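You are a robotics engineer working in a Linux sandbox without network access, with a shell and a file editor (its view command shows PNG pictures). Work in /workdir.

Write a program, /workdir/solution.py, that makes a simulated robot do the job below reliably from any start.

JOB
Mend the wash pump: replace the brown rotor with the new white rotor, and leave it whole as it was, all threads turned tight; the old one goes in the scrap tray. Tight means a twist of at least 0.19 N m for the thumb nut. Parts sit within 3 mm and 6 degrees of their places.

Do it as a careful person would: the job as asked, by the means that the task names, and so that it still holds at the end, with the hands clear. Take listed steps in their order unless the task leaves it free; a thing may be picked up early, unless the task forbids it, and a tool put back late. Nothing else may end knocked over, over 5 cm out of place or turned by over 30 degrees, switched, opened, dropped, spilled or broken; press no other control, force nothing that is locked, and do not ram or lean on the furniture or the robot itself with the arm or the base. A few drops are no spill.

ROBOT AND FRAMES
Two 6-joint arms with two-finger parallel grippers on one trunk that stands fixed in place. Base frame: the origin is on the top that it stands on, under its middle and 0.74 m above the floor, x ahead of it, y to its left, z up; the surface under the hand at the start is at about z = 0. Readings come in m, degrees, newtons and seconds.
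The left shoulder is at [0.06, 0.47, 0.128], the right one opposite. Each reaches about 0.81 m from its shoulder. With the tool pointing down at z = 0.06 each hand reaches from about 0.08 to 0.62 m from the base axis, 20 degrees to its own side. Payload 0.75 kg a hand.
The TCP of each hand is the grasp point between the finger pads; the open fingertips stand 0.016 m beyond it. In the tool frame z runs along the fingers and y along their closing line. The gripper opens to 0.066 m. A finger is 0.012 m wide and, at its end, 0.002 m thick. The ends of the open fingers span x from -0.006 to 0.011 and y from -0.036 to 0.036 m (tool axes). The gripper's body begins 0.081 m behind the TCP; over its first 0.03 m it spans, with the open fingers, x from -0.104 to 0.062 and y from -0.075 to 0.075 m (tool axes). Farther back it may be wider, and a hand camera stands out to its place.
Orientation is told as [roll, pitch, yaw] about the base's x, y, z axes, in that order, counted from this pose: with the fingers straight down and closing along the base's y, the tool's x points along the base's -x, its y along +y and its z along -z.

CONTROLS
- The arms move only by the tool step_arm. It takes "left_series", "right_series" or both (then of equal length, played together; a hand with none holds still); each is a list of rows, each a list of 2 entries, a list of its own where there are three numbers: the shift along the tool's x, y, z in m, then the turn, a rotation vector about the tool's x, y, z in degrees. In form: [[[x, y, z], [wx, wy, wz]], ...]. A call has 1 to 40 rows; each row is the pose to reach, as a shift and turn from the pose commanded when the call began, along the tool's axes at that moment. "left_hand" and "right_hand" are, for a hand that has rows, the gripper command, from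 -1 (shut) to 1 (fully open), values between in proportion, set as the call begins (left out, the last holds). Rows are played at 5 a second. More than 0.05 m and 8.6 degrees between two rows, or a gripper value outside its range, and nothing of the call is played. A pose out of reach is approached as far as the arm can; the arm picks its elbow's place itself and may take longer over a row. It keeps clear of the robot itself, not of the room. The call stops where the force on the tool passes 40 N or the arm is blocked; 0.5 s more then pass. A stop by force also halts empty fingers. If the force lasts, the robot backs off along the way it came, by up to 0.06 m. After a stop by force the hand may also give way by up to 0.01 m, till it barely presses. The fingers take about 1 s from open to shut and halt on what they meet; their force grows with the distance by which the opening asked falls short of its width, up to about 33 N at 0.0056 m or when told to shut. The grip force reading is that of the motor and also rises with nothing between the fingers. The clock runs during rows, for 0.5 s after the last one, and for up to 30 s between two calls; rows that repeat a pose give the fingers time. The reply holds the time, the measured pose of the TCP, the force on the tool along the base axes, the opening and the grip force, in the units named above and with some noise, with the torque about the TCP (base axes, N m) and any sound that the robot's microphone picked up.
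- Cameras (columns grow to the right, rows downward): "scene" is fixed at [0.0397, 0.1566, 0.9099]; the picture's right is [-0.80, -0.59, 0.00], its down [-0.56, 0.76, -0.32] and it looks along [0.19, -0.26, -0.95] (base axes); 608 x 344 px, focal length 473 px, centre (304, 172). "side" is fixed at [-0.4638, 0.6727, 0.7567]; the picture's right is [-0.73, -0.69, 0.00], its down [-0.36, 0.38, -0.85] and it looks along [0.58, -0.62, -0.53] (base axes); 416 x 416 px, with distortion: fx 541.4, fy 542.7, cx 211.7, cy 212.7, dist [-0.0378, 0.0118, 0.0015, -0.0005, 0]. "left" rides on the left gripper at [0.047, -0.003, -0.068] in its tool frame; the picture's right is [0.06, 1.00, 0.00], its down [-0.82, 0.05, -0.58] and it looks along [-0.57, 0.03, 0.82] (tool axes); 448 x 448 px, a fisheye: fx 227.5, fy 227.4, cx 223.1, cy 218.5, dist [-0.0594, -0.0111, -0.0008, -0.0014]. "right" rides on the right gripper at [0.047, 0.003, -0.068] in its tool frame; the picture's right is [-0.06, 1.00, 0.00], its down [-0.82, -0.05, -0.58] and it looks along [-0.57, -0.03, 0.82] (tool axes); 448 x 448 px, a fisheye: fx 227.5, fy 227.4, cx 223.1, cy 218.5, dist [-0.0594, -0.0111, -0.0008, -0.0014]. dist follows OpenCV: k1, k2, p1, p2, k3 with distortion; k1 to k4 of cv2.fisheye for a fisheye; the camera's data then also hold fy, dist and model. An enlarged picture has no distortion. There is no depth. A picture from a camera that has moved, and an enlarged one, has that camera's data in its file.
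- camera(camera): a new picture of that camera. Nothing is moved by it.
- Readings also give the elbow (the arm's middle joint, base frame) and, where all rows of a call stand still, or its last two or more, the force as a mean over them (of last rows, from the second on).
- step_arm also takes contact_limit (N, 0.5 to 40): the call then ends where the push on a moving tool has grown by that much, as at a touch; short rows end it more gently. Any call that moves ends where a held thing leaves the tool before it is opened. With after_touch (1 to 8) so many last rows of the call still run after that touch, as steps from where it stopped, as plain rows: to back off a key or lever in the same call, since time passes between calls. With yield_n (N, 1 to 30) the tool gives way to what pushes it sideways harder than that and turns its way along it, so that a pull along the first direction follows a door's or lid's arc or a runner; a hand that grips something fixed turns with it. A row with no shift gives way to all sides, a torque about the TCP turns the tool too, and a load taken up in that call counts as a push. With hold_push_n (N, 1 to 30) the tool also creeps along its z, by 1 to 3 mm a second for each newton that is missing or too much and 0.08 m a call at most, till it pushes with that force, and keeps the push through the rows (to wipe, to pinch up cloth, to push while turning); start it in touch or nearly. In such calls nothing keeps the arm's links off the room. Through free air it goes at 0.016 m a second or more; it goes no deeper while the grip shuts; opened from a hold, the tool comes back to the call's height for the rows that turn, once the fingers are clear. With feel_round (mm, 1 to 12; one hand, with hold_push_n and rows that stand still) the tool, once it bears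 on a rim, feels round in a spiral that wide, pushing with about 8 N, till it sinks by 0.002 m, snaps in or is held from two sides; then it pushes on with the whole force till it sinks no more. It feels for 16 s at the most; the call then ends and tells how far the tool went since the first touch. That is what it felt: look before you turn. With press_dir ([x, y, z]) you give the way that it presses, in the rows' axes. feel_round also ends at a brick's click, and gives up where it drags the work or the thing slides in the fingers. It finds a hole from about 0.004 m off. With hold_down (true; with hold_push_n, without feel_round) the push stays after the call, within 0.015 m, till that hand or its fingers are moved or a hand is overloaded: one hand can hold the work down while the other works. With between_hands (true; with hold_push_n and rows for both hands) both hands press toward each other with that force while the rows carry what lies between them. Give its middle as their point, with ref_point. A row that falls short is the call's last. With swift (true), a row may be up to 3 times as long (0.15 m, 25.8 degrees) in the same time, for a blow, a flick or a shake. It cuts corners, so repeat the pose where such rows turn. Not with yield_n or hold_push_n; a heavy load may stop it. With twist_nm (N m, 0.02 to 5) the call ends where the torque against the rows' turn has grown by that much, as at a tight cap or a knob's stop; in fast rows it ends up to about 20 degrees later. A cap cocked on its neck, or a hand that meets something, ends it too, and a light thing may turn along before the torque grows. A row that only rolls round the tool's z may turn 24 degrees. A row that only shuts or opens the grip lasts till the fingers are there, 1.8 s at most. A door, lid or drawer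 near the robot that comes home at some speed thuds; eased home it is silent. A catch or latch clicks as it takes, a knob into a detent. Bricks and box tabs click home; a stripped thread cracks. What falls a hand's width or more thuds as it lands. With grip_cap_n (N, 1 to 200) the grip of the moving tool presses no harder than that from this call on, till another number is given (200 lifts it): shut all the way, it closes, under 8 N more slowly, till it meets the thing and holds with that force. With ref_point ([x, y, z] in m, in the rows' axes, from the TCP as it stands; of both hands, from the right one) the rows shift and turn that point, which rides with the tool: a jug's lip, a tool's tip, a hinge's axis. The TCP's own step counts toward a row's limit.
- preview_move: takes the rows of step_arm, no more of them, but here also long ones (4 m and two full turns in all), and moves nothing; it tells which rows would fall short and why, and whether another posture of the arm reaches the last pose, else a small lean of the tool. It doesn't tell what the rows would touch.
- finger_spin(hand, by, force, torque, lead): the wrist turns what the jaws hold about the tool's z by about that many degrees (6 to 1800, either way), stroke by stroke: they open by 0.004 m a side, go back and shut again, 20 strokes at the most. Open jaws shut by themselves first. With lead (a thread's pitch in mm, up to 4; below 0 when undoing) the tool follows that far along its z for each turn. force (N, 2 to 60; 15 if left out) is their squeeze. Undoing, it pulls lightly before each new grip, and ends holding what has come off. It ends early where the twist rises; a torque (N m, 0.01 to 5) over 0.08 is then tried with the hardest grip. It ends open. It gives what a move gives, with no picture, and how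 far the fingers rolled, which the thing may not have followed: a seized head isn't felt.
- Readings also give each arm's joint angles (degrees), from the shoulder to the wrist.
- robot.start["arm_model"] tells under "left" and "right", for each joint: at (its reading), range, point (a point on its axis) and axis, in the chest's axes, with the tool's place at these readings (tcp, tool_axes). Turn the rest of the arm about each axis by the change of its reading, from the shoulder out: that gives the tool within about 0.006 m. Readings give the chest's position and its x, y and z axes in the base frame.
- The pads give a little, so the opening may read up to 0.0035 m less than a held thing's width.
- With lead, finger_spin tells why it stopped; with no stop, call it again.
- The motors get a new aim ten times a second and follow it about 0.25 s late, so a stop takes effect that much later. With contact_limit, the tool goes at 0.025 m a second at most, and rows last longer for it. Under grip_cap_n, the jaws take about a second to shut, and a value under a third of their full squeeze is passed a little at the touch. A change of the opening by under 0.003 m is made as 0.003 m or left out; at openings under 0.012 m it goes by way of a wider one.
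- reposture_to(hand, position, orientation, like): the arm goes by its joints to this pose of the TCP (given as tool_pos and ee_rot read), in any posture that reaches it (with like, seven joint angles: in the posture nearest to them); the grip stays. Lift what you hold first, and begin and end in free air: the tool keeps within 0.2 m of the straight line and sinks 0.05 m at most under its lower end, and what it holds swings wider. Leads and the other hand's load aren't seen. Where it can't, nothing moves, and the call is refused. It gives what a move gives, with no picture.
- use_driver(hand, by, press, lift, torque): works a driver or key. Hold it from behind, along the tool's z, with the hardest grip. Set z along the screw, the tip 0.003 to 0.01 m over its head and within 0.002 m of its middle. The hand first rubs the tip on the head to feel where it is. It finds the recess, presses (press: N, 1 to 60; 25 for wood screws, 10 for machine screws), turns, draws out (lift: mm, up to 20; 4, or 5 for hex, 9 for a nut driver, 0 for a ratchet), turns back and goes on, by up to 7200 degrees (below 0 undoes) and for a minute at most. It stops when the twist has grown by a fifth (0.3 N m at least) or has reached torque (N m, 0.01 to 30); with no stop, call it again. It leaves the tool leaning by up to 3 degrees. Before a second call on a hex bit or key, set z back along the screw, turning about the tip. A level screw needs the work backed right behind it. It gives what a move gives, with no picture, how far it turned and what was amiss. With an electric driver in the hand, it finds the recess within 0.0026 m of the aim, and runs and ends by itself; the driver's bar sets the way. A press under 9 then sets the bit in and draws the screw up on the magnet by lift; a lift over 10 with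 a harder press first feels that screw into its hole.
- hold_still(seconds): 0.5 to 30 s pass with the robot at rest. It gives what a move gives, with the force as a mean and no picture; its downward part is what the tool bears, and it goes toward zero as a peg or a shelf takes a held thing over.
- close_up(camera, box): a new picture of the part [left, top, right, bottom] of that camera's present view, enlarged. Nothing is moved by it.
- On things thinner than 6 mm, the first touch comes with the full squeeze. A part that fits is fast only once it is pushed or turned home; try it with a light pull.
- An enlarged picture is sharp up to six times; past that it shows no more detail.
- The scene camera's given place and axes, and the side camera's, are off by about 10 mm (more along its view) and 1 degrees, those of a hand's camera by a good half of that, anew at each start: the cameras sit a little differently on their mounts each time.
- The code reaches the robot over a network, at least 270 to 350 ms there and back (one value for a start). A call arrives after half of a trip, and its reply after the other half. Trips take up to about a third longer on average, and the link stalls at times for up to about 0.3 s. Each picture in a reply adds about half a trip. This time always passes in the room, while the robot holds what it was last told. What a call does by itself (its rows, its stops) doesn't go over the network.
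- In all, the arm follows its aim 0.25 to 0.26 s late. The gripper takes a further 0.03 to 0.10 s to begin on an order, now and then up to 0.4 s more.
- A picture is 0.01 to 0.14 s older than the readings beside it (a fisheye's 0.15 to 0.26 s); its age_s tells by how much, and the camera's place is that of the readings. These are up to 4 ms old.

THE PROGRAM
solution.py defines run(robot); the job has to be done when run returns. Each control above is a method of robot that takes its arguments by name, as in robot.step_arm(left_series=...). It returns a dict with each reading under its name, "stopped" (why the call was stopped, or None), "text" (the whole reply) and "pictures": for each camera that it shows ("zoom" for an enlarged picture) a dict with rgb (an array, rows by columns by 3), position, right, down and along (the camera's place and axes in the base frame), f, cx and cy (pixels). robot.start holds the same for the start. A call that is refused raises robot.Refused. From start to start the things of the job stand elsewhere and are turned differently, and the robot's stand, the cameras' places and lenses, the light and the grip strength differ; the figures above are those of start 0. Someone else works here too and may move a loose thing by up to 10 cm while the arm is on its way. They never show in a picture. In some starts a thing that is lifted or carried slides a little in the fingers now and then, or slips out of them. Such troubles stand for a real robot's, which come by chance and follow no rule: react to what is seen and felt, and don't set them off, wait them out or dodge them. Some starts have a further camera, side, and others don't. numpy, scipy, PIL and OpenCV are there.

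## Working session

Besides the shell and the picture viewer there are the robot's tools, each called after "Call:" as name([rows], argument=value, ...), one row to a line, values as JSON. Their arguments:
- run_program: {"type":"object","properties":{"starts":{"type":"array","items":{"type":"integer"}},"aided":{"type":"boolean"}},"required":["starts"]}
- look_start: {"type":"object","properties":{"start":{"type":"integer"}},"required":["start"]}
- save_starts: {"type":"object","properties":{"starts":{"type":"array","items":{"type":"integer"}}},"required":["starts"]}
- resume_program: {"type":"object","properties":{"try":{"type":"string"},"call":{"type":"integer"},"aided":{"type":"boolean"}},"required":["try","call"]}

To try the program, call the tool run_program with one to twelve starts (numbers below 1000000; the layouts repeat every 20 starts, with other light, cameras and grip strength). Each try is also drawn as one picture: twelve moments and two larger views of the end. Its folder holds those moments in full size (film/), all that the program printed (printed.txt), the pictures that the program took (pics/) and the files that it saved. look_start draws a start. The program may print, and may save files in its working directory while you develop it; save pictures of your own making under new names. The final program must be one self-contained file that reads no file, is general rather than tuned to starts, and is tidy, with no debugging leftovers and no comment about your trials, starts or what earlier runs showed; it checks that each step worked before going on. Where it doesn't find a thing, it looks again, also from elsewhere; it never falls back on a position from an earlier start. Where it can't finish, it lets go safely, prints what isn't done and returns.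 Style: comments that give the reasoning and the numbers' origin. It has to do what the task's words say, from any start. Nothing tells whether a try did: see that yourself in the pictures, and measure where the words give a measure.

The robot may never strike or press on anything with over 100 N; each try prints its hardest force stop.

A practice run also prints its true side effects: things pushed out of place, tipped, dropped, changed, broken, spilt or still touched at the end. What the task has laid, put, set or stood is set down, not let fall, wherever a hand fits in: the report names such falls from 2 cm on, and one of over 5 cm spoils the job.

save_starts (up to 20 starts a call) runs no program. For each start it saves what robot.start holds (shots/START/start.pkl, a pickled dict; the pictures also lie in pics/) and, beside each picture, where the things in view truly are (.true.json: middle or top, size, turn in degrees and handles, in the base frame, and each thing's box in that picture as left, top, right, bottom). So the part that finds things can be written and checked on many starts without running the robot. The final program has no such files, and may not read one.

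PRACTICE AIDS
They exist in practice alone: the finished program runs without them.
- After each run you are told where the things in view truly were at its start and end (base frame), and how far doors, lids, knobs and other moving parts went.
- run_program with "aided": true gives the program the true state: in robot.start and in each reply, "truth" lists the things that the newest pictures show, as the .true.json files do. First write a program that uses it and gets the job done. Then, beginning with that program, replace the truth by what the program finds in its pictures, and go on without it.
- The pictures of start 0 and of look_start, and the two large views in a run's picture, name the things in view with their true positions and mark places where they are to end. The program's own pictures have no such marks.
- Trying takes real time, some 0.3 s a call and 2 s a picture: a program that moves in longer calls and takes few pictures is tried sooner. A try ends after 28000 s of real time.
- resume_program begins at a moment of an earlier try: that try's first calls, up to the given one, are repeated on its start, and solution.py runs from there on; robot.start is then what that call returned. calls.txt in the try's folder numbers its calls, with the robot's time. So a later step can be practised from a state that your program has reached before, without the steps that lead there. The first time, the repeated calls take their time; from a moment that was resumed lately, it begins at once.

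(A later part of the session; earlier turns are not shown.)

```bash
cd /workdir; sed -n 1,300p src/70_mend.py
```

```text
# ---------------------------------------------------------------------------
# The job.
# ---------------------------------------------------------------------------

STROKE = 300.0    # of the wrist's 340 degrees
PITCH = 1.0       # the studs are M6
NUT_DOWN = 90.0   # the height of a nut's foot on the housing
NUT_WAIST = 3.0   # on a stud the fingertips go this near a nut's foot: the pads are wider farther up
TIGHT = 0.3       # N m: the 0.19 asked for, and three times the noise of the reading


class Repair(Crew):

    def __init__(self, robot):
        super().__init__(robot)
        self.nuts = [Nut("first thumb nut"), Nut("second thumb nut")]
        self.housing, self.ring = Housing("housing"), Ring("diffuser ring")
        self.old_rotor, self.new_rotor = Rotor("brown rotor", "tan"), Rotor("white rotor", "white", "black")
        self.bench.things += self.nuts + [self.housing, self.ring, self.old_rotor, self.new_rotor]
        self.tray = None
        for nut, stud in zip(self.nuts, STUDS):
            nut.stud, nut.twist = stud, 0.0

    # --- finding parts ---

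    def seat_of(self, part):
        return self.motor.pose @ pose((0, getattr(part, "stud", 0), part.seat))

    def on_pump(self, part):
        return np.abs(carry(inverse(self.plate.pose), part.middle)[:2]).max() < 70 and part.middle[2] > 45

    def on_stud(self, part):
        return isinstance(part, Nut) and part.stands and length((part.middle - self.seat_of(part)[:3, 3])[:2]) < 3

    def owner(self, part, place):
        """The arm that has to hold a part to bring it where it belongs.

        The right arm alone reaches the tray. The left has the bare side of the bench, and
        it can point straight down over the pump up to 545 from its shoulder.
        """
        seat = self.seat_of(part)[:3, 3]
        if isinstance(part, Rotor):
            return self.right if part is self.old_rotor else self.nearer_arm(place)
        return self.left if length((seat - self.left.shoulder)[:2]) < 545 else self.nearer_arm(seat)

    def arm_for(self, part, place):
        """The part's owner, unless it has to stretch or to reach past the mast."""
        arm = self.owner(part, place)
        past_mast = distances(self.mast.pose[None, :3, 3], [(*arm.shoulder[:2], *place[:2], 80, -99, 99)])[0] < 0
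        at_pump = length((place - self.plate.pose[:3, 3])[:2]) < 60
        return arm if at_pump or not (past_mast or length((place - arm.shoulder)[:2]) > 560) else self.nearer_arm(place)

    def recheck(self, arm, part):
        if self.on_pump(part):
            self.see_pump(arm)
        tilt = 1 if part.stands else 4
        return self.sight(arm, part, [4, 4, 3, tilt, tilt, 4], depths=(0, -5, 5))

    def spots(self, picture, part):
        """Where a part's colour shows, except on its twin, the mast and the leaflet."""
        tall, eye = (self.mast, self.leaflet), picture.pose[:3, 3]
        spots = spots_like(picture, part, self.bench.tops(tall))
        for twin in self.bench.known([part]):
            if type(twin) is type(part):
                spots = spots[np.linalg.norm((spots - twin.middle)[:, :2], axis=1) > 1.3 * part.radius]
        behind = eye + (spots - eye) * (eye[2] - 1) / (eye[2] - spots[:, 2:])   # where their rays meet the bench
        return spots[~self.bench.hides(behind, eye, [thing for thing in self.bench.things if thing not in tall], 0)]

    def judge(self, arm, picture, part, guesses):
        """Fit guesses and give each a worth: edges that match, less those that do not, weighed by the colour inside."""
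        colours, fits = part.colours(picture), []
        for guess in guesses:
            on_end = abs(guess[2, 2]) > 0.999
            fit = self.fit(arm, picture, part, guess, [6, 6, 4] + ([1, 1, 10] if on_end else [8, 8, 8]), 30)
            inside, seen = picture.read(colours, carry(fit.pose, part.skin(-3)))
            fit.colour = (inside * seen).sum() / max(1, seen.sum())
            fit.worth = fit.count * (2 - 1 / max(fit.share * fit.colour ** 0.5, 0.01)) * (1.15 if on_end else 1)
            fits.append(fit)
        return fits

    def identify(self, arm, part, place, guesses=None):
        """Whether the part lies near a place, as seen from two sides; if so its pose is noted."""
        self.look_at(arm, place, 160)
        if guesses:
            self.see_pump(arm)
        else:
            spots = [spot for spot in self.spots(arm.picture(), part) if length((spot - place)[:2]) < 45]
            if not spots:
                return False
            place = spots[0]
        picture = arm.picture(box_about(place, part.span + 22))
        guesses = guesses or likely_poses(picture, part, place, np.unique([0, place[2] - part.heart]))
        firsts = sorted([fit for fit in self.judge(arm, picture, part, guesses) if fit.share > 0.4 and fit.colour > 0.25],
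                        key=lambda fit: -fit.worth)
        firsts = [firsts[k] for k in part.distinct([fit.pose for fit in firsts], 4)]
        if not firsts:
            return False
        place = carry(firsts[0].pose, part.heart * UP)
        self.look_at(arm, place, 160, 75, 80)
        seconds = self.judge(arm, arm.picture(box_about(place, part.span + 22)), part, [fit.pose for fit in firsts])
        note("identify", part.name, place, *[f"| t{tilt_of(a.pose):.0f} y{yaw_of(a.pose):.0f} z{a.pose[2, 3]:.0f} {a.share:.2f}/{b.share:.2f} c{a.colour:.2f}/{b.colour:.2f} {a.worth + b.worth:.0f}" for a, b in zip(firsts, seconds)])
        first, second = max(zip(firsts, seconds), key=lambda pair: pair[0].worth + pair[1].worth)
        if first.share + second.share < 1.1:
            return False
        part.pose = second.pose
        return True

    def search(self, part):
        """Look for a part: back in its seat, round where it was lost, then all over the bench."""
        pictures, tried = self.wide_pictures(), []
        if part.lost_at is not None:
            arm, seat = self.use(self.arm_for(part, part.lost_at)), self.seat_of(part)
            if length((part.lost_at - seat[:3, 3])[:2]) < 40 and self.identify(
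                    arm, part, carry(seat, part.heart * UP), [raised(seat, up) for up in np.arange(0, part.entry + 5, 8)]):
                return
            self.overlook(arm, part.lost_at)
        for picture in pictures:
            spots = [spot for spot in self.spots(picture, part) if all(length((spot - old)[:2]) > 20 for old in tried)]
            for spot in [spot for spot in spots if 170 < length(self.arm_for(part, spot).shoulder - spot) < 680][:3]:
                tried.append(spot)
                if self.identify(self.use(self.arm_for(part, spot)), part, spot):
                    return
        raise Trouble(f"the {part.name} is nowhere to be seen")

    def find(self, part):
        """Bring an arm over a part and measure where it is now. Gives that arm."""
        for _ in range(3):
            if part.pose is None:
                self.search(part)
            arm = self.use(self.arm_for(part, part.middle))
            self.look_at(arm, part.top)
            if self.recheck(arm, part):
                if not self.on_pump(part):
                    self.survey(arm)
                return arm
            part.lose()
        raise Trouble(f"the {part.name} cannot be made out")

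    # --- picking up and setting down ---

    def opening(self, part):
        return min(66.0, 2 * part.radius + 11)

    def clearance(self, tool, part):
        """How far a hand has to rise for its fingertips to be well over a part."""
        return part.top[2] - carry(tool, (0, 0, TIP))[2] + 16

    def poses_for(self, arm, goal, hold, exact=False, wound=0.0):
        """The tool's poses that bring a part to a goal; unless exact, at any spin of the part."""
        if exact:
            return [goal @ hold]
        natural = arm.outward(goal[:3, 3]) + wound - arm.wound(goal @ hold)
        return [goal @ upright((0, 0, 0), natural + spin) @ hold for spin in SPINS]

    def plan_hold(self, arm, part, goal):
        """How to take a part that stands, so that the hand has room both where it is and where it has to go."""
        best, most = None, -ROOM
        width, lift = self.opening(part), part.entry + 35
        natural = arm.outward(part.middle) - yaw_of(part.pose)
        spins = [0, 180, 30, -30, 150, -150, 90, -90] if part is self.housing else [natural + spin for spin in SPINS]
        for lean in LEANS:
            for spin in spins:
                hold = part.hold(lean, spin)
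                room = self.choose(arm, [part.level @ hold], width, [part], lift)[1]
                if goal is not None and room > most:
                    room = min(room, self.choose(arm, self.poses_for(arm, goal, hold, part.symmetry), width, [part], lift)[1])
                if room > most + 0.5:
                    best, most = part.level @ hold, room
                if most >= ROOM:
                    return best
        if best is None and goal is None:
            raise Trouble(f"there is no room to take the {part.name}")
        return self.plan_hold(arm, part, None) if best is None else best

    def plan_righting(self, arm, part):
        """How to take a fallen part: slanting toward its top, so that slanting the other way stands it up.

        That turns it by a right angle at most, so a part on its head is first laid on its side.
        """
        def tools():
            for lean in sorted(range(-180, 181, 4), key=lambda lean: (max(abs(lean), 36), abs(abs(lean) - tilt_of(part.pose) / 2))):
                for spin in SPINS:
                    tool = part.pose @ part.hold(lean, level + spin + 180 * (lean > 0))
                    short = max(0.0, 2.5 - lowest_tip(tool, width))
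                    if tilt_of(tool) > 180 - SLANT and short < 6 and arm.reaches(tool @ pose((0, 0, -90))):
                        yield raised(tool, short)

        level = np.degrees(np.arctan2(part.pose[2, 1], part.pose[2, 0]))   # at this spin the fingers close along a level line
        width = self.opening(part)
        tool, room = self.choose(arm, tools(), width, lift=60, enough=2)
        if room < -ROOM:
            raise Trouble(f"there is no room to take the fallen {part.name}")
        return tool

    def straddle(self, arm, part, tool):
        """Bring the open fingers round a part, with a last look on the way in case it has been moved."""
        back = UP if part.stands else tool[:3, 2] / tool[2, 2]   # a fallen part may overhang the place where it is taken
        over = shifted(tool, self.clearance(tool, part) * back)
        arm.fingers(self.opening(part))
        self.travel(arm, over)
        arm.settle(over, 2.5, 4)
        before = part.middle
        if not self.recheck(arm, part):
            raise Trouble(f"the {part.name} is no longer where it was")
        tool = shifted(tool, part.middle - before)
        arm.glide(tool)
        arm.settle(tool)

    def grasp(self, arm, part):
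        arm.fingers(0)
        if abs(arm.width - 2 * part.radius + 0.8) > 2.5:
            raise Trouble(f"the fingers have not closed on the {part.name}")
        arm.held, part.grip = part, inverse(arm.tool) @ part.pose

    def lift(self, arm, part):
        """Draw a part straight up till it is free of its guides, and see how it sits in the fingers."""
        start = arm.tool
        for height in (12, part.entry + 22) if self.on_pump(part) else (25,):
            arm.glide(raised(start, height))
            if arm.tool[2, 3] < start[2, 3] + height - 9:
                arm.glide(start)
                self.release(arm, part)
                raise Trouble(f"the {part.name} does not come free")
        self.feel(arm)

    def feel(self, arm):
        """Measure how the held part sits in the fingers, where it may have slid or swung."""
        part = arm.held
        if not (self.sight(arm, part, [2, 2, 4, 3, 3, 2], 40, (0, 6, 12)) or self.sight(arm, part, [4, 4, 6, 12, 12, 6], 70, (0, 8, 16))):
            return False
        part.grip = inverse(arm.tool) @ part.pose
        return True

    def release(self, arm, part):
        arm.held = None
        arm.fingers(self.opening(part))
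        arm.glide(raised(arm.tool, self.clearance(arm.tool, part) + 2), 30)

    def set_down(self, arm, tool):
        """Lower the held part to where the tool's pose puts it on a flat top, and let go."""
        def bottom(tool):
            return carry(tool @ part.grip, part.skin())[:, 2].min()

        part = arm.held
        goal, floor = tool @ part.grip, bottom(tool)
        self.travel(arm, raised(tool, 35))
        self.feel(arm)
        if tilt_of(tool @ part.grip) > tilt_of(goal) + 8:
            raise Trouble(f"the {part.name} has swung in the fingers")
        tool = raised(tool, floor - bottom(tool))
        arm.move(raised(tool, 14), speed=60)
        arm.settle(raised(tool, 10), 3, 2.5)
        arm.glide(raised(tool, -4), 12)
        if bottom(arm.tool) > floor + 7:
            raise Trouble(f"something is in the way under the {part.name}")
        self.release(arm, part)
        if tilt_of(goal) > 5:   # it has toppled one way or the other
            part.lose()

    def parking(self):
        """The middle of where parts are put down: between the pump and the left shoulder."""
        pump = self.plate.pose[:3, 3]
        return pump + 170 * unit((self.left.shoulder + (150, 0, 0) - pump) * (1, 1, 0))

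    def park(self, arm):
        """Put the held part on bare bench where its owner can take it, upright if the grip allows."""
        part, width, front = arm.held, self.opening(arm.held), np.array([280.0, 0, 0])   # both arms reach there
        owner = self.owner(part, part.middle)
        places = self.bench.free_places(part, front if arm is not owner else self.parking() if arm is self.left else part.middle)
        places = [place for place in places if 200 < length(place - arm.shoulder) < 640 and place[0] > 60
                  and self.arm_for(part, place) is self.owner(part, place)]
        for slant in (SLANT - 2, SLANT - 8, 25, 10):
            hold = part.landing(slant) @ inverse(part.grip)
            for place in places[:120:1 if part.lean < 10 else 3]:
                tools = self.poses_for(arm, upright(place), hold)
                if part.stands:   # unturned, it can be put back just as it was taken
                    tools = [upright(place, yaw_of(part.pose)) @ hold] + ([] if part.symmetry and slant > 30 else tools)
                enough = np.clip(lowest_tip(tools[0], width) - 0.5, 0, ROOM)
                tool, room = self.choose(arm, tools, width, lift=60, enough=enough)
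                if room >= enough:
                    return self.set_down(arm, tool)
        raise Trouble(f"there is no free place for the {part.name}")

    def seat(self, arm, wound=0.0):
        """Lower the held part into the pump, with the wrist wound as asked where the part's spin is free.

        Tells whether that can be done as the part is held.
        """
        part = arm.held
        options = self.poses_for(arm, self.seat_of(part), inverse(part.grip), part.symmetry, wound)
        tool, room = self.choose(arm, options, self.opening(part), lift=part.entry + 35)
        if room < -ROOM:
            return False
        spin = yaw_of(inverse(self.seat_of(part)) @ tool @ part.grip)
        self.travel(arm, raised(tool, part.entry + 32))
        for attempt in range(5):
            arm.settle(raised(tool, part.entry + 32), 3, 4)
            if not self.feel(arm):
```

```bash
cd /workdir; sed -n 300,560p src/70_mend.py
```

```text
            if not self.feel(arm):
                return False
            self.see_pump(arm)
            goal = self.seat_of(part) @ upright((0, 0, 0), spin)
            tool = goal @ inverse(part.grip)
            if self.room(arm, tool, self.opening(part), loaded=False) < -ROOM:
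                return False
            arm.glide(raised(tool, part.entry + 5))
            arm.settle(raised(tool, part.entry + 3), 0.35, 1.5, part.grip[:3, 3])
            for height, allowed in ((part.entry - 8.5, 4.0), (-2.5, 4.5))[:1 if part.entry < 10 else 2]:
                arm.glide(raised(tool, height), 10)
                arm.shake_to(raised(tool, height))
                self.feel(arm)
                note("down", part.name, gap(part.pose, goal))
                if part.pose[2, 3] > goal[2, 3] + height + allowed:
                    break
            else:
                return True
            arm.glide(raised(tool, part.entry + 32))
        print(f"the {part.name} does not go in; taking it anew")
        return False

    def see_tray(self):
        for picture in self.wide_pictures():
            self.tray = find_tray(picture)
            if self.tray is not None:
                return
        raise Trouble("the scrap tray is nowhere to be seen")

    def scrap(self, arm):
        """Stand the held part in the middle of the tray. Tells whether that can be done as it is held."""
        self.see_tray()
        self.use(arm)
        tool, room = self.choose(arm, self.poses_for(arm, upright(self.tray), inverse(arm.held.grip)), lift=60)
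        if room > -ROOM:
            self.set_down(arm, tool)
        return room > -ROOM

    # --- the nuts ---

    def at_nut(self, nut, yaw):
        return pointing_down(nut.pose[:3, 3] + (NUT_WAIST + TIP) * UP, yaw)

    def straddle_nut(self, arm, nut, way):
        """Bring the open fingers round a nut on its stud, ready for a stroke: way is 1 to undo, -1 to do up."""
        self.straddle(arm, nut, self.at_nut(nut, arm.outward(nut.middle) - way * STROKE / 2))

    def stroke(self, arm, nut, way, pace, **options):
        """Turn the nut as far as the wrist goes and look how high it is. Tells whether a twist ended the stroke."""
        by = arm.outward(nut.middle) + way * STROKE / 2 - arm.wound(arm.tool)
        by = way * np.clip(way * by, 1, 36 * pace)
        stopped = arm.roll(by, pace, 0, PITCH * by / 360, **options)
        if abs(arm.width - 2 * nut.radius + 0.8) > 2.5 or not self.sight(arm, nut, [1, 1, 2, 0.3, 0.3, 1], 0):
            raise Trouble(f"the fingers have lost the {nut.name}")
        if way < 0 and not stopped:
            arm.drag.append(arm.reading("torque")[2])
        note("stroke", way, pace, bool(stopped), nut.pose[2, 3], carry(inverse(arm.tool), nut.middle), arm.reading("torque")[2])
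        return stopped

    def swing_back(self, arm, nut, way):
        """Let go and turn back for the next stroke; the joints' friction lets the hand creep, so centre it anew."""
        yaw = arm.outward(nut.middle) - way * STROKE / 2
        arm.roll(yaw - arm.wound(arm.tool), 23, self.opening(nut))
        miss = gap(self.at_nut(nut, yaw), arm.tool)
        if length(miss[:2]) > 1.5 or abs(miss[2]) > 2.5:
            arm.settle(self.at_nut(nut, yaw), 1.0, 2.2)

    def unscrew(self, arm, nut):
        """Turn a nut up till it is off its thread, with a stroke to spare, and keep hold of it."""
        self.straddle_nut(arm, nut, 1)
        spare = 0
        for _ in range(14):
            self.stroke(arm, nut, 1, 10 if nut.pose[2, 3] < NUT_DOWN + 0.8 else 23)
            spare += nut.pose[2, 3] > nut.seat - 0.8
            if spare > 2:
                return self.grasp(arm, nut)
            self.swing_back(arm, nut, 1)
        raise Trouble(f"the {nut.name} does not come undone")

    def tighten(self, arm, nut):
        """The last few degrees. Tells whether the twist, less the wrist's friction, has reached TIGHT.

        A nut that stands fast rolls out of the fingers unless it lies in the middle of the pads.
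        """
        arm.fingers(self.opening(nut))
        yaw = max(arm.wound(arm.tool), arm.outward(nut.middle) - STROKE / 2 + 90)
        arm.settle(self.at_nut(nut, yaw) @ pose((-PAD_MIDDLE, 0, 0)))
        arm.fingers(0)
        if arm.roll(-45, 3, twist_nm=0.7 * TIGHT):
            for _ in range(8):
                arm.roll(-3, 1.5)   # the twist grows by 0.012 N m a degree
                nut.twist = arm.reading("torque")[2] - np.median(arm.drag or [0.1])
                note("twist", nut.twist, arm.wound(arm.tool) - yaw, arm.width, carry(inverse(arm.tool), nut.middle))
                if nut.twist >= TIGHT:
                    return True
        return False

    def screw_down(self, arm, nut):
        """Turn a nut down its stud, slowly near the end, where a late stop would tear the fingers off it."""
        arm.held = None
        for _ in range(18):
            low = nut.pose[2, 3] < NUT_DOWN + 1.8
            if self.stroke(arm, nut, -1, 8 if low else 23, twist_nm=0.07 if low else 0.15) and low and self.tighten(arm, nut):
                return self.release(arm, nut)
            self.swing_back(arm, nut, -1)
        raise Trouble(f"the {nut.name} does not come tight")

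    # --- the steps ---

    def back_off(self, arm):
        """After trouble: give up a part that is gone, and get the hand up into free air."""
        if arm.held and arm.width < 2 * arm.held.radius - 8:
            arm.held.lose()
            arm.held = None
        if not arm.held:
            arm.fingers(min(66, max(arm.width + 11, 36)))
        if arm.tool[2, 3] < 170:
            arm.glide(raised(arm.tool, 40), 30)

    def persist(self, attempt, troubled=False):
        """Repeat an attempt till it tells that its aim is reached, or till one trouble keeps coming back."""
        troubles = []
        for _ in range(15):
            try:
                if troubled and self.working:
                    self.back_off(self.working)
                troubled = False
                if attempt():
                    return
            except Trouble as trouble:
                troubled = True
                troubles.append(str(trouble))
                if troubles.count(str(trouble)) > 2:
                    raise
                print(f"{trouble}; trying again")
        raise Trouble("fifteen attempts have failed")

    def take(self, arm, part, goal):
        if self.on_stud(part):
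            self.unscrew(arm, part)
        else:
            self.straddle(arm, part, self.plan_hold(arm, part, goal) if part.stands else self.plan_righting(arm, part))
            self.grasp(arm, part)
        self.lift(arm, part)

    def move_part(self, part, done, put=None, goal=None):
        """One attempt to bring a part somewhere. Tells whether it was there already.

        A part that is held askew or by the wrong arm is put down on the bench, to be taken anew.
        """
        if not self.working.held:
            arm = self.find(part)
            if done(part):
                return True
            self.take(self.use(arm), part, goal)
        arm = self.working
        if not (put and arm is self.owner(part, part.middle) and part.lean < 40 and put(arm)):
            self.park(arm)
        return False

    def take_off(self, part):
        return self.move_part(part, lambda part: part.stands and part.pose[2, 3] < 5)

    def in_tray(self, part):
        if self.tray is None or self.on_pump(part):
            return False
        self.overlook(self.working, part.middle)
        self.see_tray()
        return length((part.middle - self.tray)[:2]) < 55   # half the tray's width

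    def throw_away(self, part):
        return self.move_part(part, self.in_tray, self.scrap)

    def seated(self, part):
        off = six_of(inverse(self.seat_of(part)) @ part.pose)
        note("check", part.name, off)
        return length(off[:2]) < 2 and off[2] < 2.5 and tilt_of(part.pose) < 3

    def put_in(self, part):
        def put(arm):
            if self.seat(arm):
                self.release(arm, part)
            return not arm.held

        return self.move_part(part, self.seated, put, self.seat_of(part))

    def screw_on(self, nut):
        def put(arm):
            if nut.lean > 6 or not self.seat(arm, STROKE / 2):   # the wrist has to turn about the stud
                return False
            self.screw_down(arm, nut)
            return True

        if self.move_part(nut, self.on_stud, put, self.seat_of(nut)):
            self.straddle_nut(self.working, nut, -1)
            self.screw_down(self.working, nut)
        return nut.twist >= TIGHT

    def check_tight(self, nut):
        """The second nut draws the housing down further, which can slacken the first."""
        arm = self.find(nut)
        self.straddle(arm, nut, self.at_nut(nut, arm.outward(nut.middle)) @ pose((-PAD_MIDDLE, 0, 0)))
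        tight = self.tighten(arm, nut)
        self.release(arm, nut)
        return tight

    def prepare(self):
        self.set_up()
        for part in (self.housing, self.ring, self.old_rotor):
            part.pose = self.seat_of(part)
        for nut in self.nuts:
            nut.pose = raised(self.seat_of(nut), NUT_DOWN - nut.seat)
        return True

    def find_room(self):
        arm = self.use(self.left)
        self.look_at(arm, self.parking(), 330, 0)
        self.see_plate(arm)
        return self.survey(arm)

    def leave(self):
        """Put down what may still be held, and take the hand away."""
        arm = self.working
        if arm and arm.held:
            self.park(arm)
        if arm:
            self.travel(arm, self.rest_pose(arm))
        return True

    def steps(self):
        """The job in the leaflet's order: what is to be done, and an attempt at it."""
        return ([("find the pump", self.prepare), ("find the white rotor", partial(self.find, self.new_rotor)),
                 ("find bare bench for the parts", self.find_room)]
                + [(f"take off the {part.name}", partial(self.take_off, part)) for part in self.nuts + [self.housing, self.ring]]
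                + [("put the brown rotor in the scrap tray", partial(self.throw_away, self.old_rotor))]
                + [(f"put in the {part.name}", partial(self.put_in, part)) for part in (self.new_rotor, self.ring, self.housing)]
                + [(f"screw on the {nut.name}", partial(self.screw_on, nut)) for nut in self.nuts]
                + [(f"check that the {nut.name} is tight", partial(self.check_tight, nut)) for nut in self.nuts[:1]]
                + [("take the hands away", self.leave)])


def run(robot):
    repair = Repair(robot)
    steps = repair.steps()
    try:
        while steps:
            repair.persist(steps[0][1])
            steps.pop(0)
    except Trouble as trouble:
        print(f"Stopped, since {trouble}. Not done: {', '.join(name for name, _ in steps)}.")
        with suppress(Trouble):
            repair.persist(repair.leave, troubled=True)
    else:
        print("The pump is mended; twist on the nuts: " + " and ".join(f"{nut.twist:.2f} N m" for nut in repair.nuts))
```

```bash
cd /workdir; cat dev/b.sh dev/rig3.py dev/exp_slip.py dev/ed.py dev/job.py dev/t22.py dev/t20.py; ls runs 2>/dev/null | tail -40; ls
```

```text
cd /workdir; (cat src/*.py; echo "TRACE='calibrate search identify plan_righting lift park seat scrap back_off'.split()"; cat dev/rig3.py $1 $2) > solution.py; python -c "import ast;ast.parse(open('solution.py').read())"


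# ---- development rig ----
import pickle,time,traceback
np.set_printoptions(precision=2,suppress=True,linewidth=200)
LOG=[]; FITS=[]
_call=Link.call
def _logged(self,name,**k):
    if not LOG: LOG.append(('start',{},self.robot.start))
    t=time.time(); r=_call(self,name,**k); LOG.append((name,k,dict(r,real=time.time()-t)))
    if r.get('stopped'): note('STOP',name,r['stopped'])
    for l in r['text'].split('\n'):
        if 'sound' in l or 'heard' in l: note('SOUND',l)
    return r
Link.call=_logged
import sys
NOTES=open('notes.txt','w')
_print=print
def print(*a,**k): _print(*a,file=NOTES,flush=True); _print(*a) if not str(a[0]).startswith('#') else None
def note(*a): print(f'#{len(LOG)-1}',*[np.round(x,2) if isinstance(x,(float,np.floating)) else x for x in a])
_picture=Arm.picture
def _pic(self,points=None):
    p=_picture(self,points); p.n=len(LOG)-1; LOG[-1][2]['note']=dict(camera=p.pose,mount=self.mount(),width=self.width,side=self.side,grey=self.grey,fits=[]); return p
Arm.picture=_pic
_fit=Crew.fit
def _f(self,arm,picture,thing,guess,*a,**k):
    f=_fit(self,arm,picture,thing,guess,*a,**k)
    if hasattr(f,'rows'): LOG[picture.n][2]['note']['fits'].append(dict(name=thing.name,view=f.view,rows=f.rows,matched=f.matched,share=f.share,pose=f.pose,guess=guess,plate=self.plate.pose,held=arm.held is thing))
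    return f
Crew.fit=_f
def _trace(cls,name):
    f=getattr(cls,name)
    def g(self,*a,**k):
        note(f't={self.link.readings["clock"]:.0f}',name,*[getattr(x,'name',getattr(x,'side','')) for x in a]); return f(self,*a,**k)
    setattr(cls,name,g)
for _n in TRACE: _trace(Repair,_n)
_init=Repair.__init__
def _i(self,robot): _init(self,robot); JOB.append(self)
JOB=[]; Repair.__init__=_i
_run=run
def run(robot):
    t=time.time()
    try: _run(robot)
    finally:
        print('real',round(time.time()-t),'cpu',round(time.process_time()))
        b=JOB[0].bench; LOG[0][2]['bench']=dict(bare=b.bare,clutter=b.clutter,heights=b.heights)
        pickle.dump(LOG,open('log.pkl','wb'))

# snapshots
import io,zlib,base64
class _P(pickle.Pickler):
    def persistent_id(s,o):
        if isinstance(o,type) and globals().get(o.__name__) is o and o.__name__!='partial' and o.__module__==Link.__module__: return o.__name__
        if isinstance(o,Link): return 'link'
        if isinstance(o,np.ndarray) and o.shape==(448,448,3) or isinstance(o,np.ndarray) and o.shape==(448,448,4): return 'none'
def _snap(job):
    b=io.BytesIO(); _P(b).dump(job.__dict__); return base64.b64encode(zlib.compress(b.getvalue())).decode()
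def _restore(job,text):
    class U(pickle.Unpickler):
        def persistent_load(s,i): return job.link if i=='link' else None if i=='none' else globals()[i]
    job.__dict__.update(U(io.BytesIO(zlib.decompress(base64.b64decode(text)))).load())
SNAPS=[]; RESUME=None; STOP=None; OFFSET=0
_steps=Repair.steps
def _st(self):
    first=0
    if RESUME:
        first=RESUME[0]; _restore(self,RESUME[1]); now=self.link.readings
        for k,r in SINCE:
            self.link.readings=r; arm=self.left if 'left_series' in k else self.right; row=k[arm.side+'_series'][-1]
            arm.aim=arm.reported() if r['stopped'] else arm.aim@nudge(np.r_[1000*np.array(row[0]),row[1]])
        self.link.readings=now
        if 'experiment' in globals(): return [('experiment',lambda:experiment(self) or True)]
    def wrap(i,name,f):
        def g():
            if not SNAPS or SNAPS[-1][0]!=i: SNAPS.append((i,OFFSET+max(0,len(LOG)-1),_snap(self))); note(f't={self.link.readings["clock"]:.0f} STEP {i}',name)
            return f()
        return g
    return [(name,wrap(i,name,f)) for i,(name,f) in enumerate(_steps(self))][first:STOP]
Repair.steps=_st
_run2=run
def run(robot):
    if RESUME:
        st=dict(robot.start if 'left_tool_pos' in robot.start else robot.hold_still(seconds=0.5)); st.update(FIRST); 
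        class R:
            start=st; Refused=robot.Refused
            def __getattr__(s,n): return getattr(robot,n)
        r=R()
    try: _run2(r if RESUME else robot)
    finally: pickle.dump((SNAPS,{k:LOG[0][2][k] for k in ('pictures','arm_model','chest position')}),open('snaps.pkl','wb'))

def true(name,near=None):
    for _,_,r in LOG[::-1]:
        t=r.get('truth')
        if t:
            T=[x for x in (t['things'] if isinstance(t,dict) else t) if name in x['name'] and 'centre' in x]
            if near is not None: T=[x for x in T if abs(1000*x['centre'][1]-near)<30]
            if T: return f"{np.rint(1000*np.array(T[0]['centre'])).astype(int)} y{T[0]['yaw']:.0f} t{T[0]['tilt']}"

# ---- experiment: let parts slip ----
SL=dict(rng=None,n=0)
def _let_go(arm,why):
    part=arm.held; arm.held=None; arm.fingers(min(66,arm.width+25)); arm.link.call('hold_still',seconds=1.0); arm.fingers(0); arm.held=part
    note('INJECT',part.name,why,part.middle,arm.width)
    if arm.width<2*part.radius-8: raise Trouble('injected slip '+part.name+why)
_lift=Repair.lift
def _lift2(self,arm,part):
    if SL['rng'] is None:
        SL['rng']=r=np.random.default_rng(int(self.link.robot.start['pictures']['left']['rgb'].astype(np.int64).sum()))
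        keys=[(n,w) for n in ('first thumb nut','second thumb nut','housing','diffuser ring') for w in (0,1)]+[('brown rotor',0),('white rotor',0)]
        p=np.array([1,1,1,1,1,1,1,1,2,2.]); SL['plan']={keys[k]:r.choice(['top','carry'],p=[.4,.6]) for k in r.choice(10,NSLIP,False,p/p.sum())}; note('PLAN',SL['plan'])
    r=SL['rng']; back=int(self.tray is not None and not isinstance(part,Rotor)); how=SL['plan'].pop((part.name,back),None)
    _lift(self,arm,part)
    if how=='carry':
        t=raised(arm.tool,45); arm.move(t); way=unit((self.plate.pose[:3,3]-t[:3,3] if not self.on_pump(part) else arm.shoulder-t[:3,3])*(1,1,0))
        arm.move(shifted(t,way*r.uniform(15,70)))
    if how: _let_go(arm,how)
Repair.lift=_lift2
NSLIP=3
def sub(f,a,b,n=1):
    f='/workdir/'+f; s=open(f).read(); assert s.count(a)>=1,(f,a); open(f,'w').write(s.replace(a,b) if n==0 else s.replace(a,b,n))
def between(f,a,b,new):
    f='/workdir/'+f; s=open(f).read(); i=s.index(a); j=s.index(b,i) if b else len(s); open(f,'w').write(s[:i]+new+s[j:])
exec(open('/workdir/dev/tools.py').read())
import io,zlib,base64
from types import SimpleNamespace as NS
def restore(run,step):
    S,F=pickle.load(open(rundir(run)+'/snaps.pkl','rb')); i,call,text=[s for s in S if s[0]==step][0]
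    LOG=getlog(run); job=Repair(NS(start=LOG[0][2]))
    class U(pickle.Unpickler):
        def persistent_load(s,i): return job.link if i=='link' else None if i=='none' else globals()[i]
    job.__dict__.update(U(io.BytesIO(zlib.decompress(base64.b64decode(text)))).load())
    job.link.readings=[r for _,_,r in LOG[:call-S[0][1]+1] if 'left_tool_pos' in r][-1]
    return job,LOG
def benchmap(job,k=3):
    b=job.bench; im=np.zeros(b.bare.shape+(3,),np.uint8); im[b.bare]=(120,120,120); im[b.clutter]=(0,0,200); im[b.heights>0]=(0,140,255)
    for t in b.known():
        d=distances(carry(inverse(t.pose),GRID.reshape(-1,3)+[0,0,t.solids[0][5]+1]),t.solids).reshape(b.bare.shape); im[d<0]=(255,100,0)
    return cv2.resize(im[::-1,::-1],None,fx=k,fy=k,interpolation=cv2.INTER_NEAREST)
exec(open('/workdir/dev/job.py').read())
# wide pictures with spots: run step partname calls...
d=sys.argv[1]; job,LOG=restore(d,int(sys.argv[2])); part=[p for p in job.bench.things if sys.argv[3] in p.name][0]; I=[]
if part.pose is not None: part.lose()
def wide(n):
    r=LOG[n][2]; data=list(r['pictures'].values())[0]
    if 'note' not in r: return Picture(data,bench_grey(data['rgb']))
    p=Picture(data,r['note']['grey']); p.pose=r['note']['camera']; p.hand=(r['note']['mount'],r['note']['width']); return p
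for n in map(int,sys.argv[4:]):
    p=wide(n); S=job.spots(p,part); k=800/p.size[0]; im=draw(p,k=k,tag=n)
    w=cv2.resize(p.tint(part.tints[0]),im.shape[1::-1])>0.5; im[w]=(im[w]*[1,0.6,1]).astype(np.uint8)
    for j,u in enumerate(p.pixels(carry(inverse(p.pose),S))*k): cv2.circle(im,tuple(u.astype(int)),14,(0,0,255),1); cv2.putText(im,str(j),tuple((u+14).astype(int)),0,0.6,(0,0,255),2)
    print(n,S[:6].tolist()); I.append(im)
sheet(I,2)
exec(open('/workdir/dev/job.py').read())
from multiprocessing import Pool
def one(d):
    LOG=getlog(d); n=[n for n,(name,k,r) in enumerate(LOG) if k.get('camera')=='scene'][0]; r=LOG[n][2]
    job=Repair(NS(start=LOG[0][2])); data=r['pictures']['scene']; p=Picture(data,bench_grey(data['rgb']))
    job.leaflet.pose=find_leaflet(p); job.set_up=lambda:None; job.plate.pose=job.motor.pose=find_pump(p)
    if job.plate.pose is not None: job.prepare()
    w=[1000*np.array(x['centre']) for _,_,r in LOG[:n+1] for x in r.get('truth',[]) if x['name']=='white rotor']
    S=job.spots(p,job.new_rotor)
    return d[-11:],job.plate.pose is not None,len(S),(np.linalg.norm(S[:,:2]-w[-1][:2],axis=1)[:6].round() if w else S[:3])
for o in Pool(2).map(one,[d for d in sorted(glob.glob('/workdir/runs/01[67]_*')) if os.path.exists(d+'/log.pkl')],1): print(*o)
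014_start6
014_start9
015_start6
016_start0
016_start10
016_start12
016_start14
016_start16
016_start18
016_start19
016_start2
016_start3
016_start5
016_start7
016_start9
017_start0
017_start1
017_start11
017_start13
017_start15
017_start16
017_start17
017_start2
017_start3
017_start4
017_start6
017_start8
018_start20
018_start21
018_start22
018_start23
018_start24
018_start26
018_start28
018_start29
018_start31
018_start33
018_start36
018_start37
019_start16
dev
pics
runs
shots
solution.py
src
start0
summ.py
```

```bash
cd /workdir; cat dev/tools.py; grep -v "^#[0-9]* \(stroke\|twist\|down\)" runs/018_start20/notes.txt | tail -40; grep -v "^#[0-9]* \(stroke\|twist\|down\)" runs/018_start21/notes.txt | tail -70
```

```text
import json,glob,os,sys,pickle
for f in sorted(glob.glob('/workdir/src/*.py')): exec(compile(open(f).read(),f,'exec'))
np.set_printoptions(precision=2,suppress=True,linewidth=200)
def rundir(run): return glob.glob(f'/workdir/runs/{int(run):03d}_*')[0] if not str(run).startswith('/') else run
def raw(run,n):
    f=glob.glob(f'{rundir(run)}/pics/{n}*.png')[0][:-4]
    d=json.load(open(f+'.json')); d={k:(np.array(v) if isinstance(v,list) else v) for k,v in d.items()}
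    d['rgb']=cv2.imread(f+'.png')[:,:,::-1].copy(); return d
def load(run,n,cam='left'): return Picture(raw(run,n),bench_grey(raw(run,'000_'+cam)['rgb']))
def draw(pic,fits=(),k=1,tag='',outl=()):
    im=np.clip(np.sqrt(np.maximum(pic.rgb,0))*170,0,255).astype(np.uint8)[:,:,::-1]; im=cv2.resize(im,None,fx=k,fy=k,interpolation=cv2.INTER_CUBIC)
    def dot(u,c): 
        if np.abs(u).max()<1e4: cv2.circle(im,tuple(np.rint(((u+0.5)*k-0.5)*16).astype(int)),14,c,-1,cv2.LINE_AA,4)
    for f in fits:
        if not hasattr(f,'rows'): continue
        for u,m in zip(pic.pixels(carry(f.view,f.rows[:,:3])),f.matched): dot(u,(0,255,0) if m else (0,0,255))
    for v,P in outl:
        for u in pic.pixels(carry(v,np.array(P)[:,:3])): dot(u,(255,255,0))
    cv2.putText(im,str(tag),(3,14),0,0.5,(0,255,255),1); return im
def sheet(I,cols=4,out='/workdir/pics/m.png'):
    H=max(i.shape[0] for i in I); W=max(i.shape[1] for i in I)
    I=[np.pad(i,((0,H-i.shape[0]),(0,W-i.shape[1]),(0,0))) for i in I]
    while len(I)%cols: I.append(I[0]*0)
    cv2.imwrite(out,np.vstack([np.hstack(I[i:i+cols]) for i in range(0,len(I),cols)]))
def six(T): return np.r_[T[:3,3],turn_vector(T)]
def getlog(run): return pickle.load(open(rundir(run)+'/log.pkl','rb'))
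def logpic(LOG,n,cam='left'):
    r=LOG[n][2]['pictures']; d=r.get('zoom') or r.get(cam) or list(r.values())[0]
    return Picture(d,bench_grey(LOG[0][2]['pictures'][cam]['rgb']))
def notepic(LOG,n):
    note=LOG[n][2]['note']; p=logpic(LOG,n,note['side']); p.camera=note['camera']; p.note=note; p.n=n; return p
def rect(p,c,z,half=36,k=11):
    g=np.arange(-half*k,half*k)/k; X,Y=np.meshgrid(g,g)
    P=np.stack([c[0]-Y,c[1]-X,0*X+z],-1); u=p.pixels(carry(inverse(p.camera),P.reshape(-1,3))).reshape(X.shape+(2,))
    im=np.clip(np.sqrt(np.maximum(p.sample(p.rgb,u),0))*170,0,255).astype(np.uint8)[:,:,::-1].copy()
    for r in range(5,half+1,5):
        for a in range(0,360,90):
            cv2.ellipse(im,(half*k,half*k),(r*k,r*k),0,a-4,a+4,(0,255,0),1)
    cv2.putText(im,f'{p.n} z{z}',(3,14),0,0.5,(0,255,255),1); return im
from scipy.optimize import least_squares
def fitcirc(pics,c,r,z,inner,mix=0,step=0.05,solids=(),side=0,span=90,fixz=False,tag='',fixc=False):
    x=np.array([c[0],c[1],r,z],float); x0=x.copy()
    for spread in (6,4,2.5,1.5):
        obs=[]
        for p in pics:
            eye=p.camera[:3,3]-[x[0],x[1],0]
            rows=circle(np.array([0,0,x[3]]),x[2],inner,mix,step,90,None if not side else side*eye,span)
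            rows=rows[~hidden(rows[:,:3],eye,solids)]
            if len(rows)<5: continue
            v=inverse(p.camera)@pose((x[0],x[1],0)); u,nn=in_picture(p,rows,v); ok=p.inside(u,4)
            if ok.sum()<5: continue
            g,f=nearest_edges(p,rows[ok],u[ok],nn[ok],spread)
            obs.append((p,unit(rows[ok][f][:,:3]*[1,1,0]),(u[ok]+g[:,None]*nn[ok])[f],nn[ok][f]))
        def res(y): return np.concatenate([((p.pixels(carry(inverse(p.camera),d*y[2]+[y[0],y[1],y[3]]))-t)*nn).sum(1) for p,d,t,nn in obs]+[[1000*fixz*(y[3]-z)],1000*fixc*(y[:2]-x0[:2])])
        s=least_squares(res,x,loss='cauchy',f_scale=max(0.7,spread/2)); x=s.x
    print(f'{tag:22s} c {x[:2]} r {x[2]:.2f} z {x[3]:.2f}  n {len(s.fun)} med {np.median(np.abs(s.fun)):.2f}'); return x
#470 t=1237 identify left white rotor 
#472 t=1244 identify left white rotor 
#475 t=1249 identify left white rotor 
#480 t=1268 identify left white rotor 
#487 identify white rotor [165.48  42.07  68.3 ] | t180 y178 z106 0.43/0.33 c0.77/0.48 -149
#487 t=1290 identify left white rotor 
#491 t=1303 identify right white rotor 
#500 t=1333 identify left white rotor 
#503 t=1337 identify left white rotor 
#505 t=1348 identify left white rotor 
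#511 t=1363 identify right white rotor 
#515 t=1377 identify left white rotor 
#523 identify white rotor [177.63  -1.17  21.52] | t68 y-94 z7 0.91/0.21 c0.50/0.51 -77 | t0 y0 z-2 0.80/0.50 c0.33/0.12 -23 | t74 y141 z4 0.50/0.13 c0.39/0.40 -125 | t72 y109 z9 0.58/0.05 c0.38/0.45 -189
#526 t=1416 search white rotor
#526 t=1416 identify left white rotor  
#533 identify white rotor [167.41  41.58  67.77] | t0 y4 z30 0.43/0.22 c0.78/0.35 -125
#536 t=1435 identify left white rotor 
#541 identify white rotor [167.3   39.75  69.95] | t179 y180 z108 0.60/0.32 c0.97/0.44 -79
#541 t=1450 identify left white rotor 
#543 t=1455 identify left white rotor 
#548 t=1470 identify left white rotor 
#554 identify white rotor [170.61  38.46  18.52] | t102 y23 z26 0.75/0.00 c0.47/0.05 1 | t73 y-141 z12 0.52/0.00 c0.40/0.17 -11 | t86 y146 z6 0.47/0.00 c0.38/0.00 -27 | t87 y38 z7 0.61/0.29 c0.25/0.62 -78
#554 t=1486 identify left white rotor 
#558 t=1498 identify right white rotor 
#565 t=1518 identify left white rotor 
#570 identify white rotor [166.93  45.37  70.12] | t179 y180 z108 0.44/0.32 c0.60/0.43 -169
#572 t=1540 identify right white rotor 
#577 t=1555 identify left white rotor 
#584 t=1574 identify right white rotor 
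#586 t=1580 identify right white rotor 
#589 t=1590 identify right white rotor 
#596 t=1613 identify right white rotor 
#603 identify white rotor [150.55   3.78  83.19] | t3 y-0 z45 0.43/0.20 c0.48/0.35 -201
#605 t=1642 identify left white rotor 
#612 identify white rotor [194.48  16.86  12.32] | t76 y125 z3 0.68/0.08 c0.42/0.92 -133
#619 t=1687 identify left white rotor 
#622 t=1694 identify left white rotor 
Stopped, since the white rotor is nowhere to be seen. Not done: put in the white rotor, put in the diffuser ring, put in the housing, screw on the first thumb nut, screw on the second thumb nut, check that the first thumb nut is tight, take the hands away.
#626 t=1711 back_off left
real 1914 cpu 241
#376 t=965 search white rotor
#376 t=965 identify left white rotor  
#384 identify white rotor [228.73  34.44  67.66] | t1 y-3 z30 0.44/0.22 c0.83/0.34 -123
#387 t=988 identify left white rotor 
#393 identify white rotor [228.34  33.42  68.91] | t179 y-180 z107 0.66/0.27 c0.85/0.39 -99
#393 t=1008 identify left white rotor 
#396 t=1016 identify left white rotor 
#401 t=1028 identify left white rotor 
#407 identify white rotor [221.95  41.84 101.33] | t0 y0 z63 0.43/0.14 c0.82/0.64 -141 | t180 y180 z106 0.40/0.37 c0.81/0.58 -122
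#409 t=1050 identify right white rotor 
#417 t=1072 identify left white rotor 
#423 identify white rotor [228.35  38.48  68.59] | t179 y180 z107 0.43/0.08 c0.64/0.25 -274
#425 t=1097 identify right white rotor 
#430 t=1112 identify left white rotor 
#437 t=1132 identify right white rotor 
#440 t=1137 identify right white rotor 
#446 t=1162 identify left white rotor 
#454 identify white rotor [209.69  38.39  24.04] | t73 y-126 z13 0.75/0.00 c0.26/0.25 -6
#454 t=1194 identify left white rotor 
#460 identify white rotor [226.41  28.04   3.25] | t89 y-115 z3 0.43/0.11 c0.44/0.34 -83
#460 t=1220 identify left white rotor 
#469 t=1260 identify left white rotor 
#471 t=1266 identify left white rotor 
the white rotor is nowhere to be seen; trying again
#475 t=1275 back_off left
#475 t=1275 search white rotor
#475 t=1275 identify left white rotor  
#483 identify white rotor [228.76  34.7   67.83] | t0 y4 z30 0.40/0.22 c0.41/0.23 -205
#486 t=1299 identify left white rotor 
#492 identify white rotor [235.01  27.7    4.58] | t88 y151 z3 0.51/0.18 c0.41/0.54 -76 | t73 y32 z12 0.47/0.10 c0.39/0.56 -115
#492 t=1319 identify left white rotor 
#495 t=1328 identify left white rotor 
#501 t=1342 identify right white rotor 
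#504 t=1348 identify right white rotor 
#511 t=1367 identify left white rotor 
#516 t=1382 identify right white rotor 
#521 t=1398 identify left white rotor 
#528 t=1418 identify right white rotor 
#530 t=1423 identify right white rotor 
#536 t=1445 identify left white rotor 
#539 t=1457 identify left white rotor 
#548 t=1487 identify left white rotor 
#550 t=1492 identify left white rotor 
the white rotor is nowhere to be seen; trying again
#554 t=1501 back_off left
#554 t=1501 search white rotor
#554 t=1501 identify left white rotor  
#562 identify white rotor [228.69  34.94  82.19] | t0 y0 z44 0.41/0.24 c0.42/0.39 -191
#565 t=1524 identify left white rotor 
#571 identify white rotor [229.08  34.34  67.59] | t179 y175 z106 0.51/0.33 c0.96/0.33 -129
#571 t=1544 identify left white rotor 
#574 t=1552 identify left white rotor 
#580 t=1566 identify right white rotor 
#583 t=1573 identify right white rotor 
#590 t=1592 identify left white rotor 
#596 identify white rotor [228.21  38.04  68.66] | t179 y180 z107 0.45/0.08 c0.58/0.27 -266
#598 t=1616 identify right white rotor 
#603 t=1631 identify left white rotor 
#610 t=1651 identify right white rotor 
#612 t=1657 identify right white rotor 
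#618 t=1679 identify left white rotor 
#625 identify white rotor [197.2   57.05   6.76] | t179 y-180 z45 0.40/0.08 c0.42/0.72 -201
#625 t=1704 identify left white rotor 
#631 identify white rotor [229.77  34.36  68.01] | t177 y180 z106 0.63/0.27 c0.86/0.44 -71
#631 t=1720 identify left white rotor 
#640 t=1748 identify left white rotor 
#642 t=1753 identify left white rotor 
Stopped, since the white rotor is nowhere to be seen. Not done: put in the white rotor, put in the diffuser ring, put in the housing, screw on the first thumb nut, screw on the second thumb nut, check that the first thumb nut is tight, take the hands away.
#646 t=1762 back_off left
real 2010 cpu 248
```

```bash
cd /workdir; cat dev/t19.py; for s in 20 21; do grep -n "INJECT\|search\|STEP" runs/018_start$s/notes.txt | cut -c1-150; done; grep -A30 "INJECT white" runs/018_start20/notes.txt | cut -c1-200| head -40
```

```text
exec(open('/workdir/dev/t11.py').read().split('def one(i)')[0])
K=220 if len(sys.argv)<2 else 500
def one(i):
    x=D[i]; c,part=crew_for(x); t=time.process_time(); c.mast=c.leaflet=None
    true=1000*np.array(x['last']['centre'])+(x['plate'][:3,3]-(1000*np.array(x['true_motor']['centre'])+(14,0,0)))*(1,1,0)
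    rank=[]
    for n in (x['wide'],x['pics'][0]):
        S=Repair.spots(c,dp(x,n),part); d=[length((s-true)[:2]) for s in S]; k=[j for j in range(len(S)) if d[j]<40]; rank.append(f"{k[0] if k else '-'}/{len(S)}")
    m=x['pics'][0]; z=dp(x,m+1); s=S[k[0]] if k else true
    G=likely_poses(z,part,s,np.unique([0,s[2]-part.heart]) if k else np.array([0.]))
    firsts=sorted([f for f in Repair.judge(c,arm_of(z),z,part,G) if f.share>0.4 and f.colour>0.25],key=lambda f:-f.worth)
    firsts=[firsts[k] for k in part.distinct([f.pose for f in firsts],4)]
    z2=dp(x,x['pics'][min(1,len(x['pics'])-1)]+1)
    seconds=Repair.judge(c,arm_of(z2),z2,part,[f.pose for f in firsts])
    P=sorted(zip(firsts,seconds),key=lambda p:-p[0].worth-p[1].worth)
    out=f"{i:2d} {x['name'][:14]:14s} t{x['last']['tilt']:3d} {time.process_time()-t:4.1f}s {rank} "+' | '.join(f"t{tilt_of(a.pose):3.0f}/{tilt_of(b.pose):3.0f} {a.share:.2f}/{b.share:.2f} c{a.colour:.2f}/{b.colour:.2f} {a.worth+b.worth:3.0f}" for a,b in P[:2])+(f"  d{carry(P[0][1].pose,(0,0,part.height/2))-true}" if P else '')
    return out,[draw(z,[p[0] for p in P[:1]],k=K/z.size[0],tag=i),draw(z2,[p[1] for p in P[:1]],k=K/z2.size[0],tag=i)]
if __name__=='__main__':
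    ids=[int(a) for a in sys.argv[1:]] or range(len(D))
    R=Pool(2).map(one,ids,1)
    for o,_ in R: print(o)
    sheet([im for _,I in R for im in I],4 if len(ids)<17 else 10)
1:#-1 t=0 STEP 0 find the pump
2:#3 t=8 STEP 1 find the white rotor
3:#3 t=8 search white rotor
7:#28 t=51 STEP 2 find bare bench for the parts
8:#31 t=56 STEP 3 take off the first thumb nut
21:#86 t=200 STEP 4 take off the second thumb nut
33:#146 t=381 STEP 5 take off the housing
36:#174 t=448 STEP 6 take off the diffuser ring
39:#201 t=508 STEP 7 put the brown rotor in the scrap tray
43:#254 t=620 STEP 8 put in the white rotor
46:#274 INJECT white rotor carry [250.92 106.76  91.62] 0.0
49:#276 t=678 search white rotor
74:#377 t=968 search white rotor
96:#467 t=1232 search white rotor
110:#526 t=1416 search white rotor
1:#-1 t=0 STEP 0 find the pump
2:#3 t=8 STEP 1 find the white rotor
3:#3 t=8 search white rotor
7:#29 t=55 STEP 2 find bare bench for the parts
9:#51 t=94 STEP 3 take off the first thumb nut
22:#101 INJECT first thumb nut top [230.39  84.45 130.21] 0.0
25:#103 t=247 search first thumb nut
36:#166 t=395 STEP 4 take off the second thumb nut
48:#216 INJECT second thumb nut carry [219.06  14.82 171.52] 0.0
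51:#217 t=545 search second thumb nut
55:#235 t=597 STEP 5 take off the housing
58:#262 t=659 STEP 6 take off the diffuser ring
61:#289 t=716 STEP 7 put the brown rotor in the scrap tray
64:#328 t=815 STEP 8 put in the white rotor
65:#330 t=822 search white rotor
72:#374 INJECT white rotor carry [200.82  16.61  81.71] 0.0
75:#376 t=965 search white rotor
100:#475 t=1275 search white rotor
120:#554 t=1501 search white rotor
#274 INJECT white rotor carry [250.92 106.76  91.62] 0.0
injected slip white rotorcarry; trying again
#274 t=673 back_off left
#276 t=678 search white rotor
#280 t=683 identify left white rotor 
#286 identify white rotor [168.47  42.03  67.3 ] | t179 y-180 z105 0.50/0.32 c0.83/0.45 -115
#286 t=699 identify left white rotor 
#290 t=706 identify left white rotor 
#296 t=724 identify left white rotor 
#303 identify white rotor [159.19  47.47 101.05] | t0 y0 z63 0.41/0.13 c0.77/0.46 -180
#303 t=743 identify left white rotor 
#307 t=755 identify right white rotor 
#314 t=775 identify left white rotor 
#319 identify white rotor [167.33  45.3   70.84] | t179 y-180 z109 0.42/0.28 c0.59/0.36 -202
#319 t=788 identify left white rotor 
#322 t=799 identify left white rotor 
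#328 t=813 identify right white rotor 
#332 t=827 identify left white rotor 
#340 identify white rotor [192.72  17.82   8.68] | t66 y-13 z-7 0.51/0.14 c0.36/0.99 -128
#342 t=863 identify right white rotor 
#349 t=881 identify left white rotor 
#355 identify white rotor [196.04  14.56   9.34] | t76 y125 z0 0.66/0.06 c0.45/0.85 -147
#357 t=908 identify right white rotor 
#368 t=943 identify left white rotor 
#371 t=950 identify left white rotor 
#373 t=959 identify left white rotor 
the white rotor is nowhere to be seen; trying again
#377 t=968 back_off left
#377 t=968 search white rotor
#380 t=973 identify left white rotor 
#386 identify white rotor [167.91  40.51  66.28] | t179 y175 z104 0.50/0.29 c0.89/0.41 -131
```

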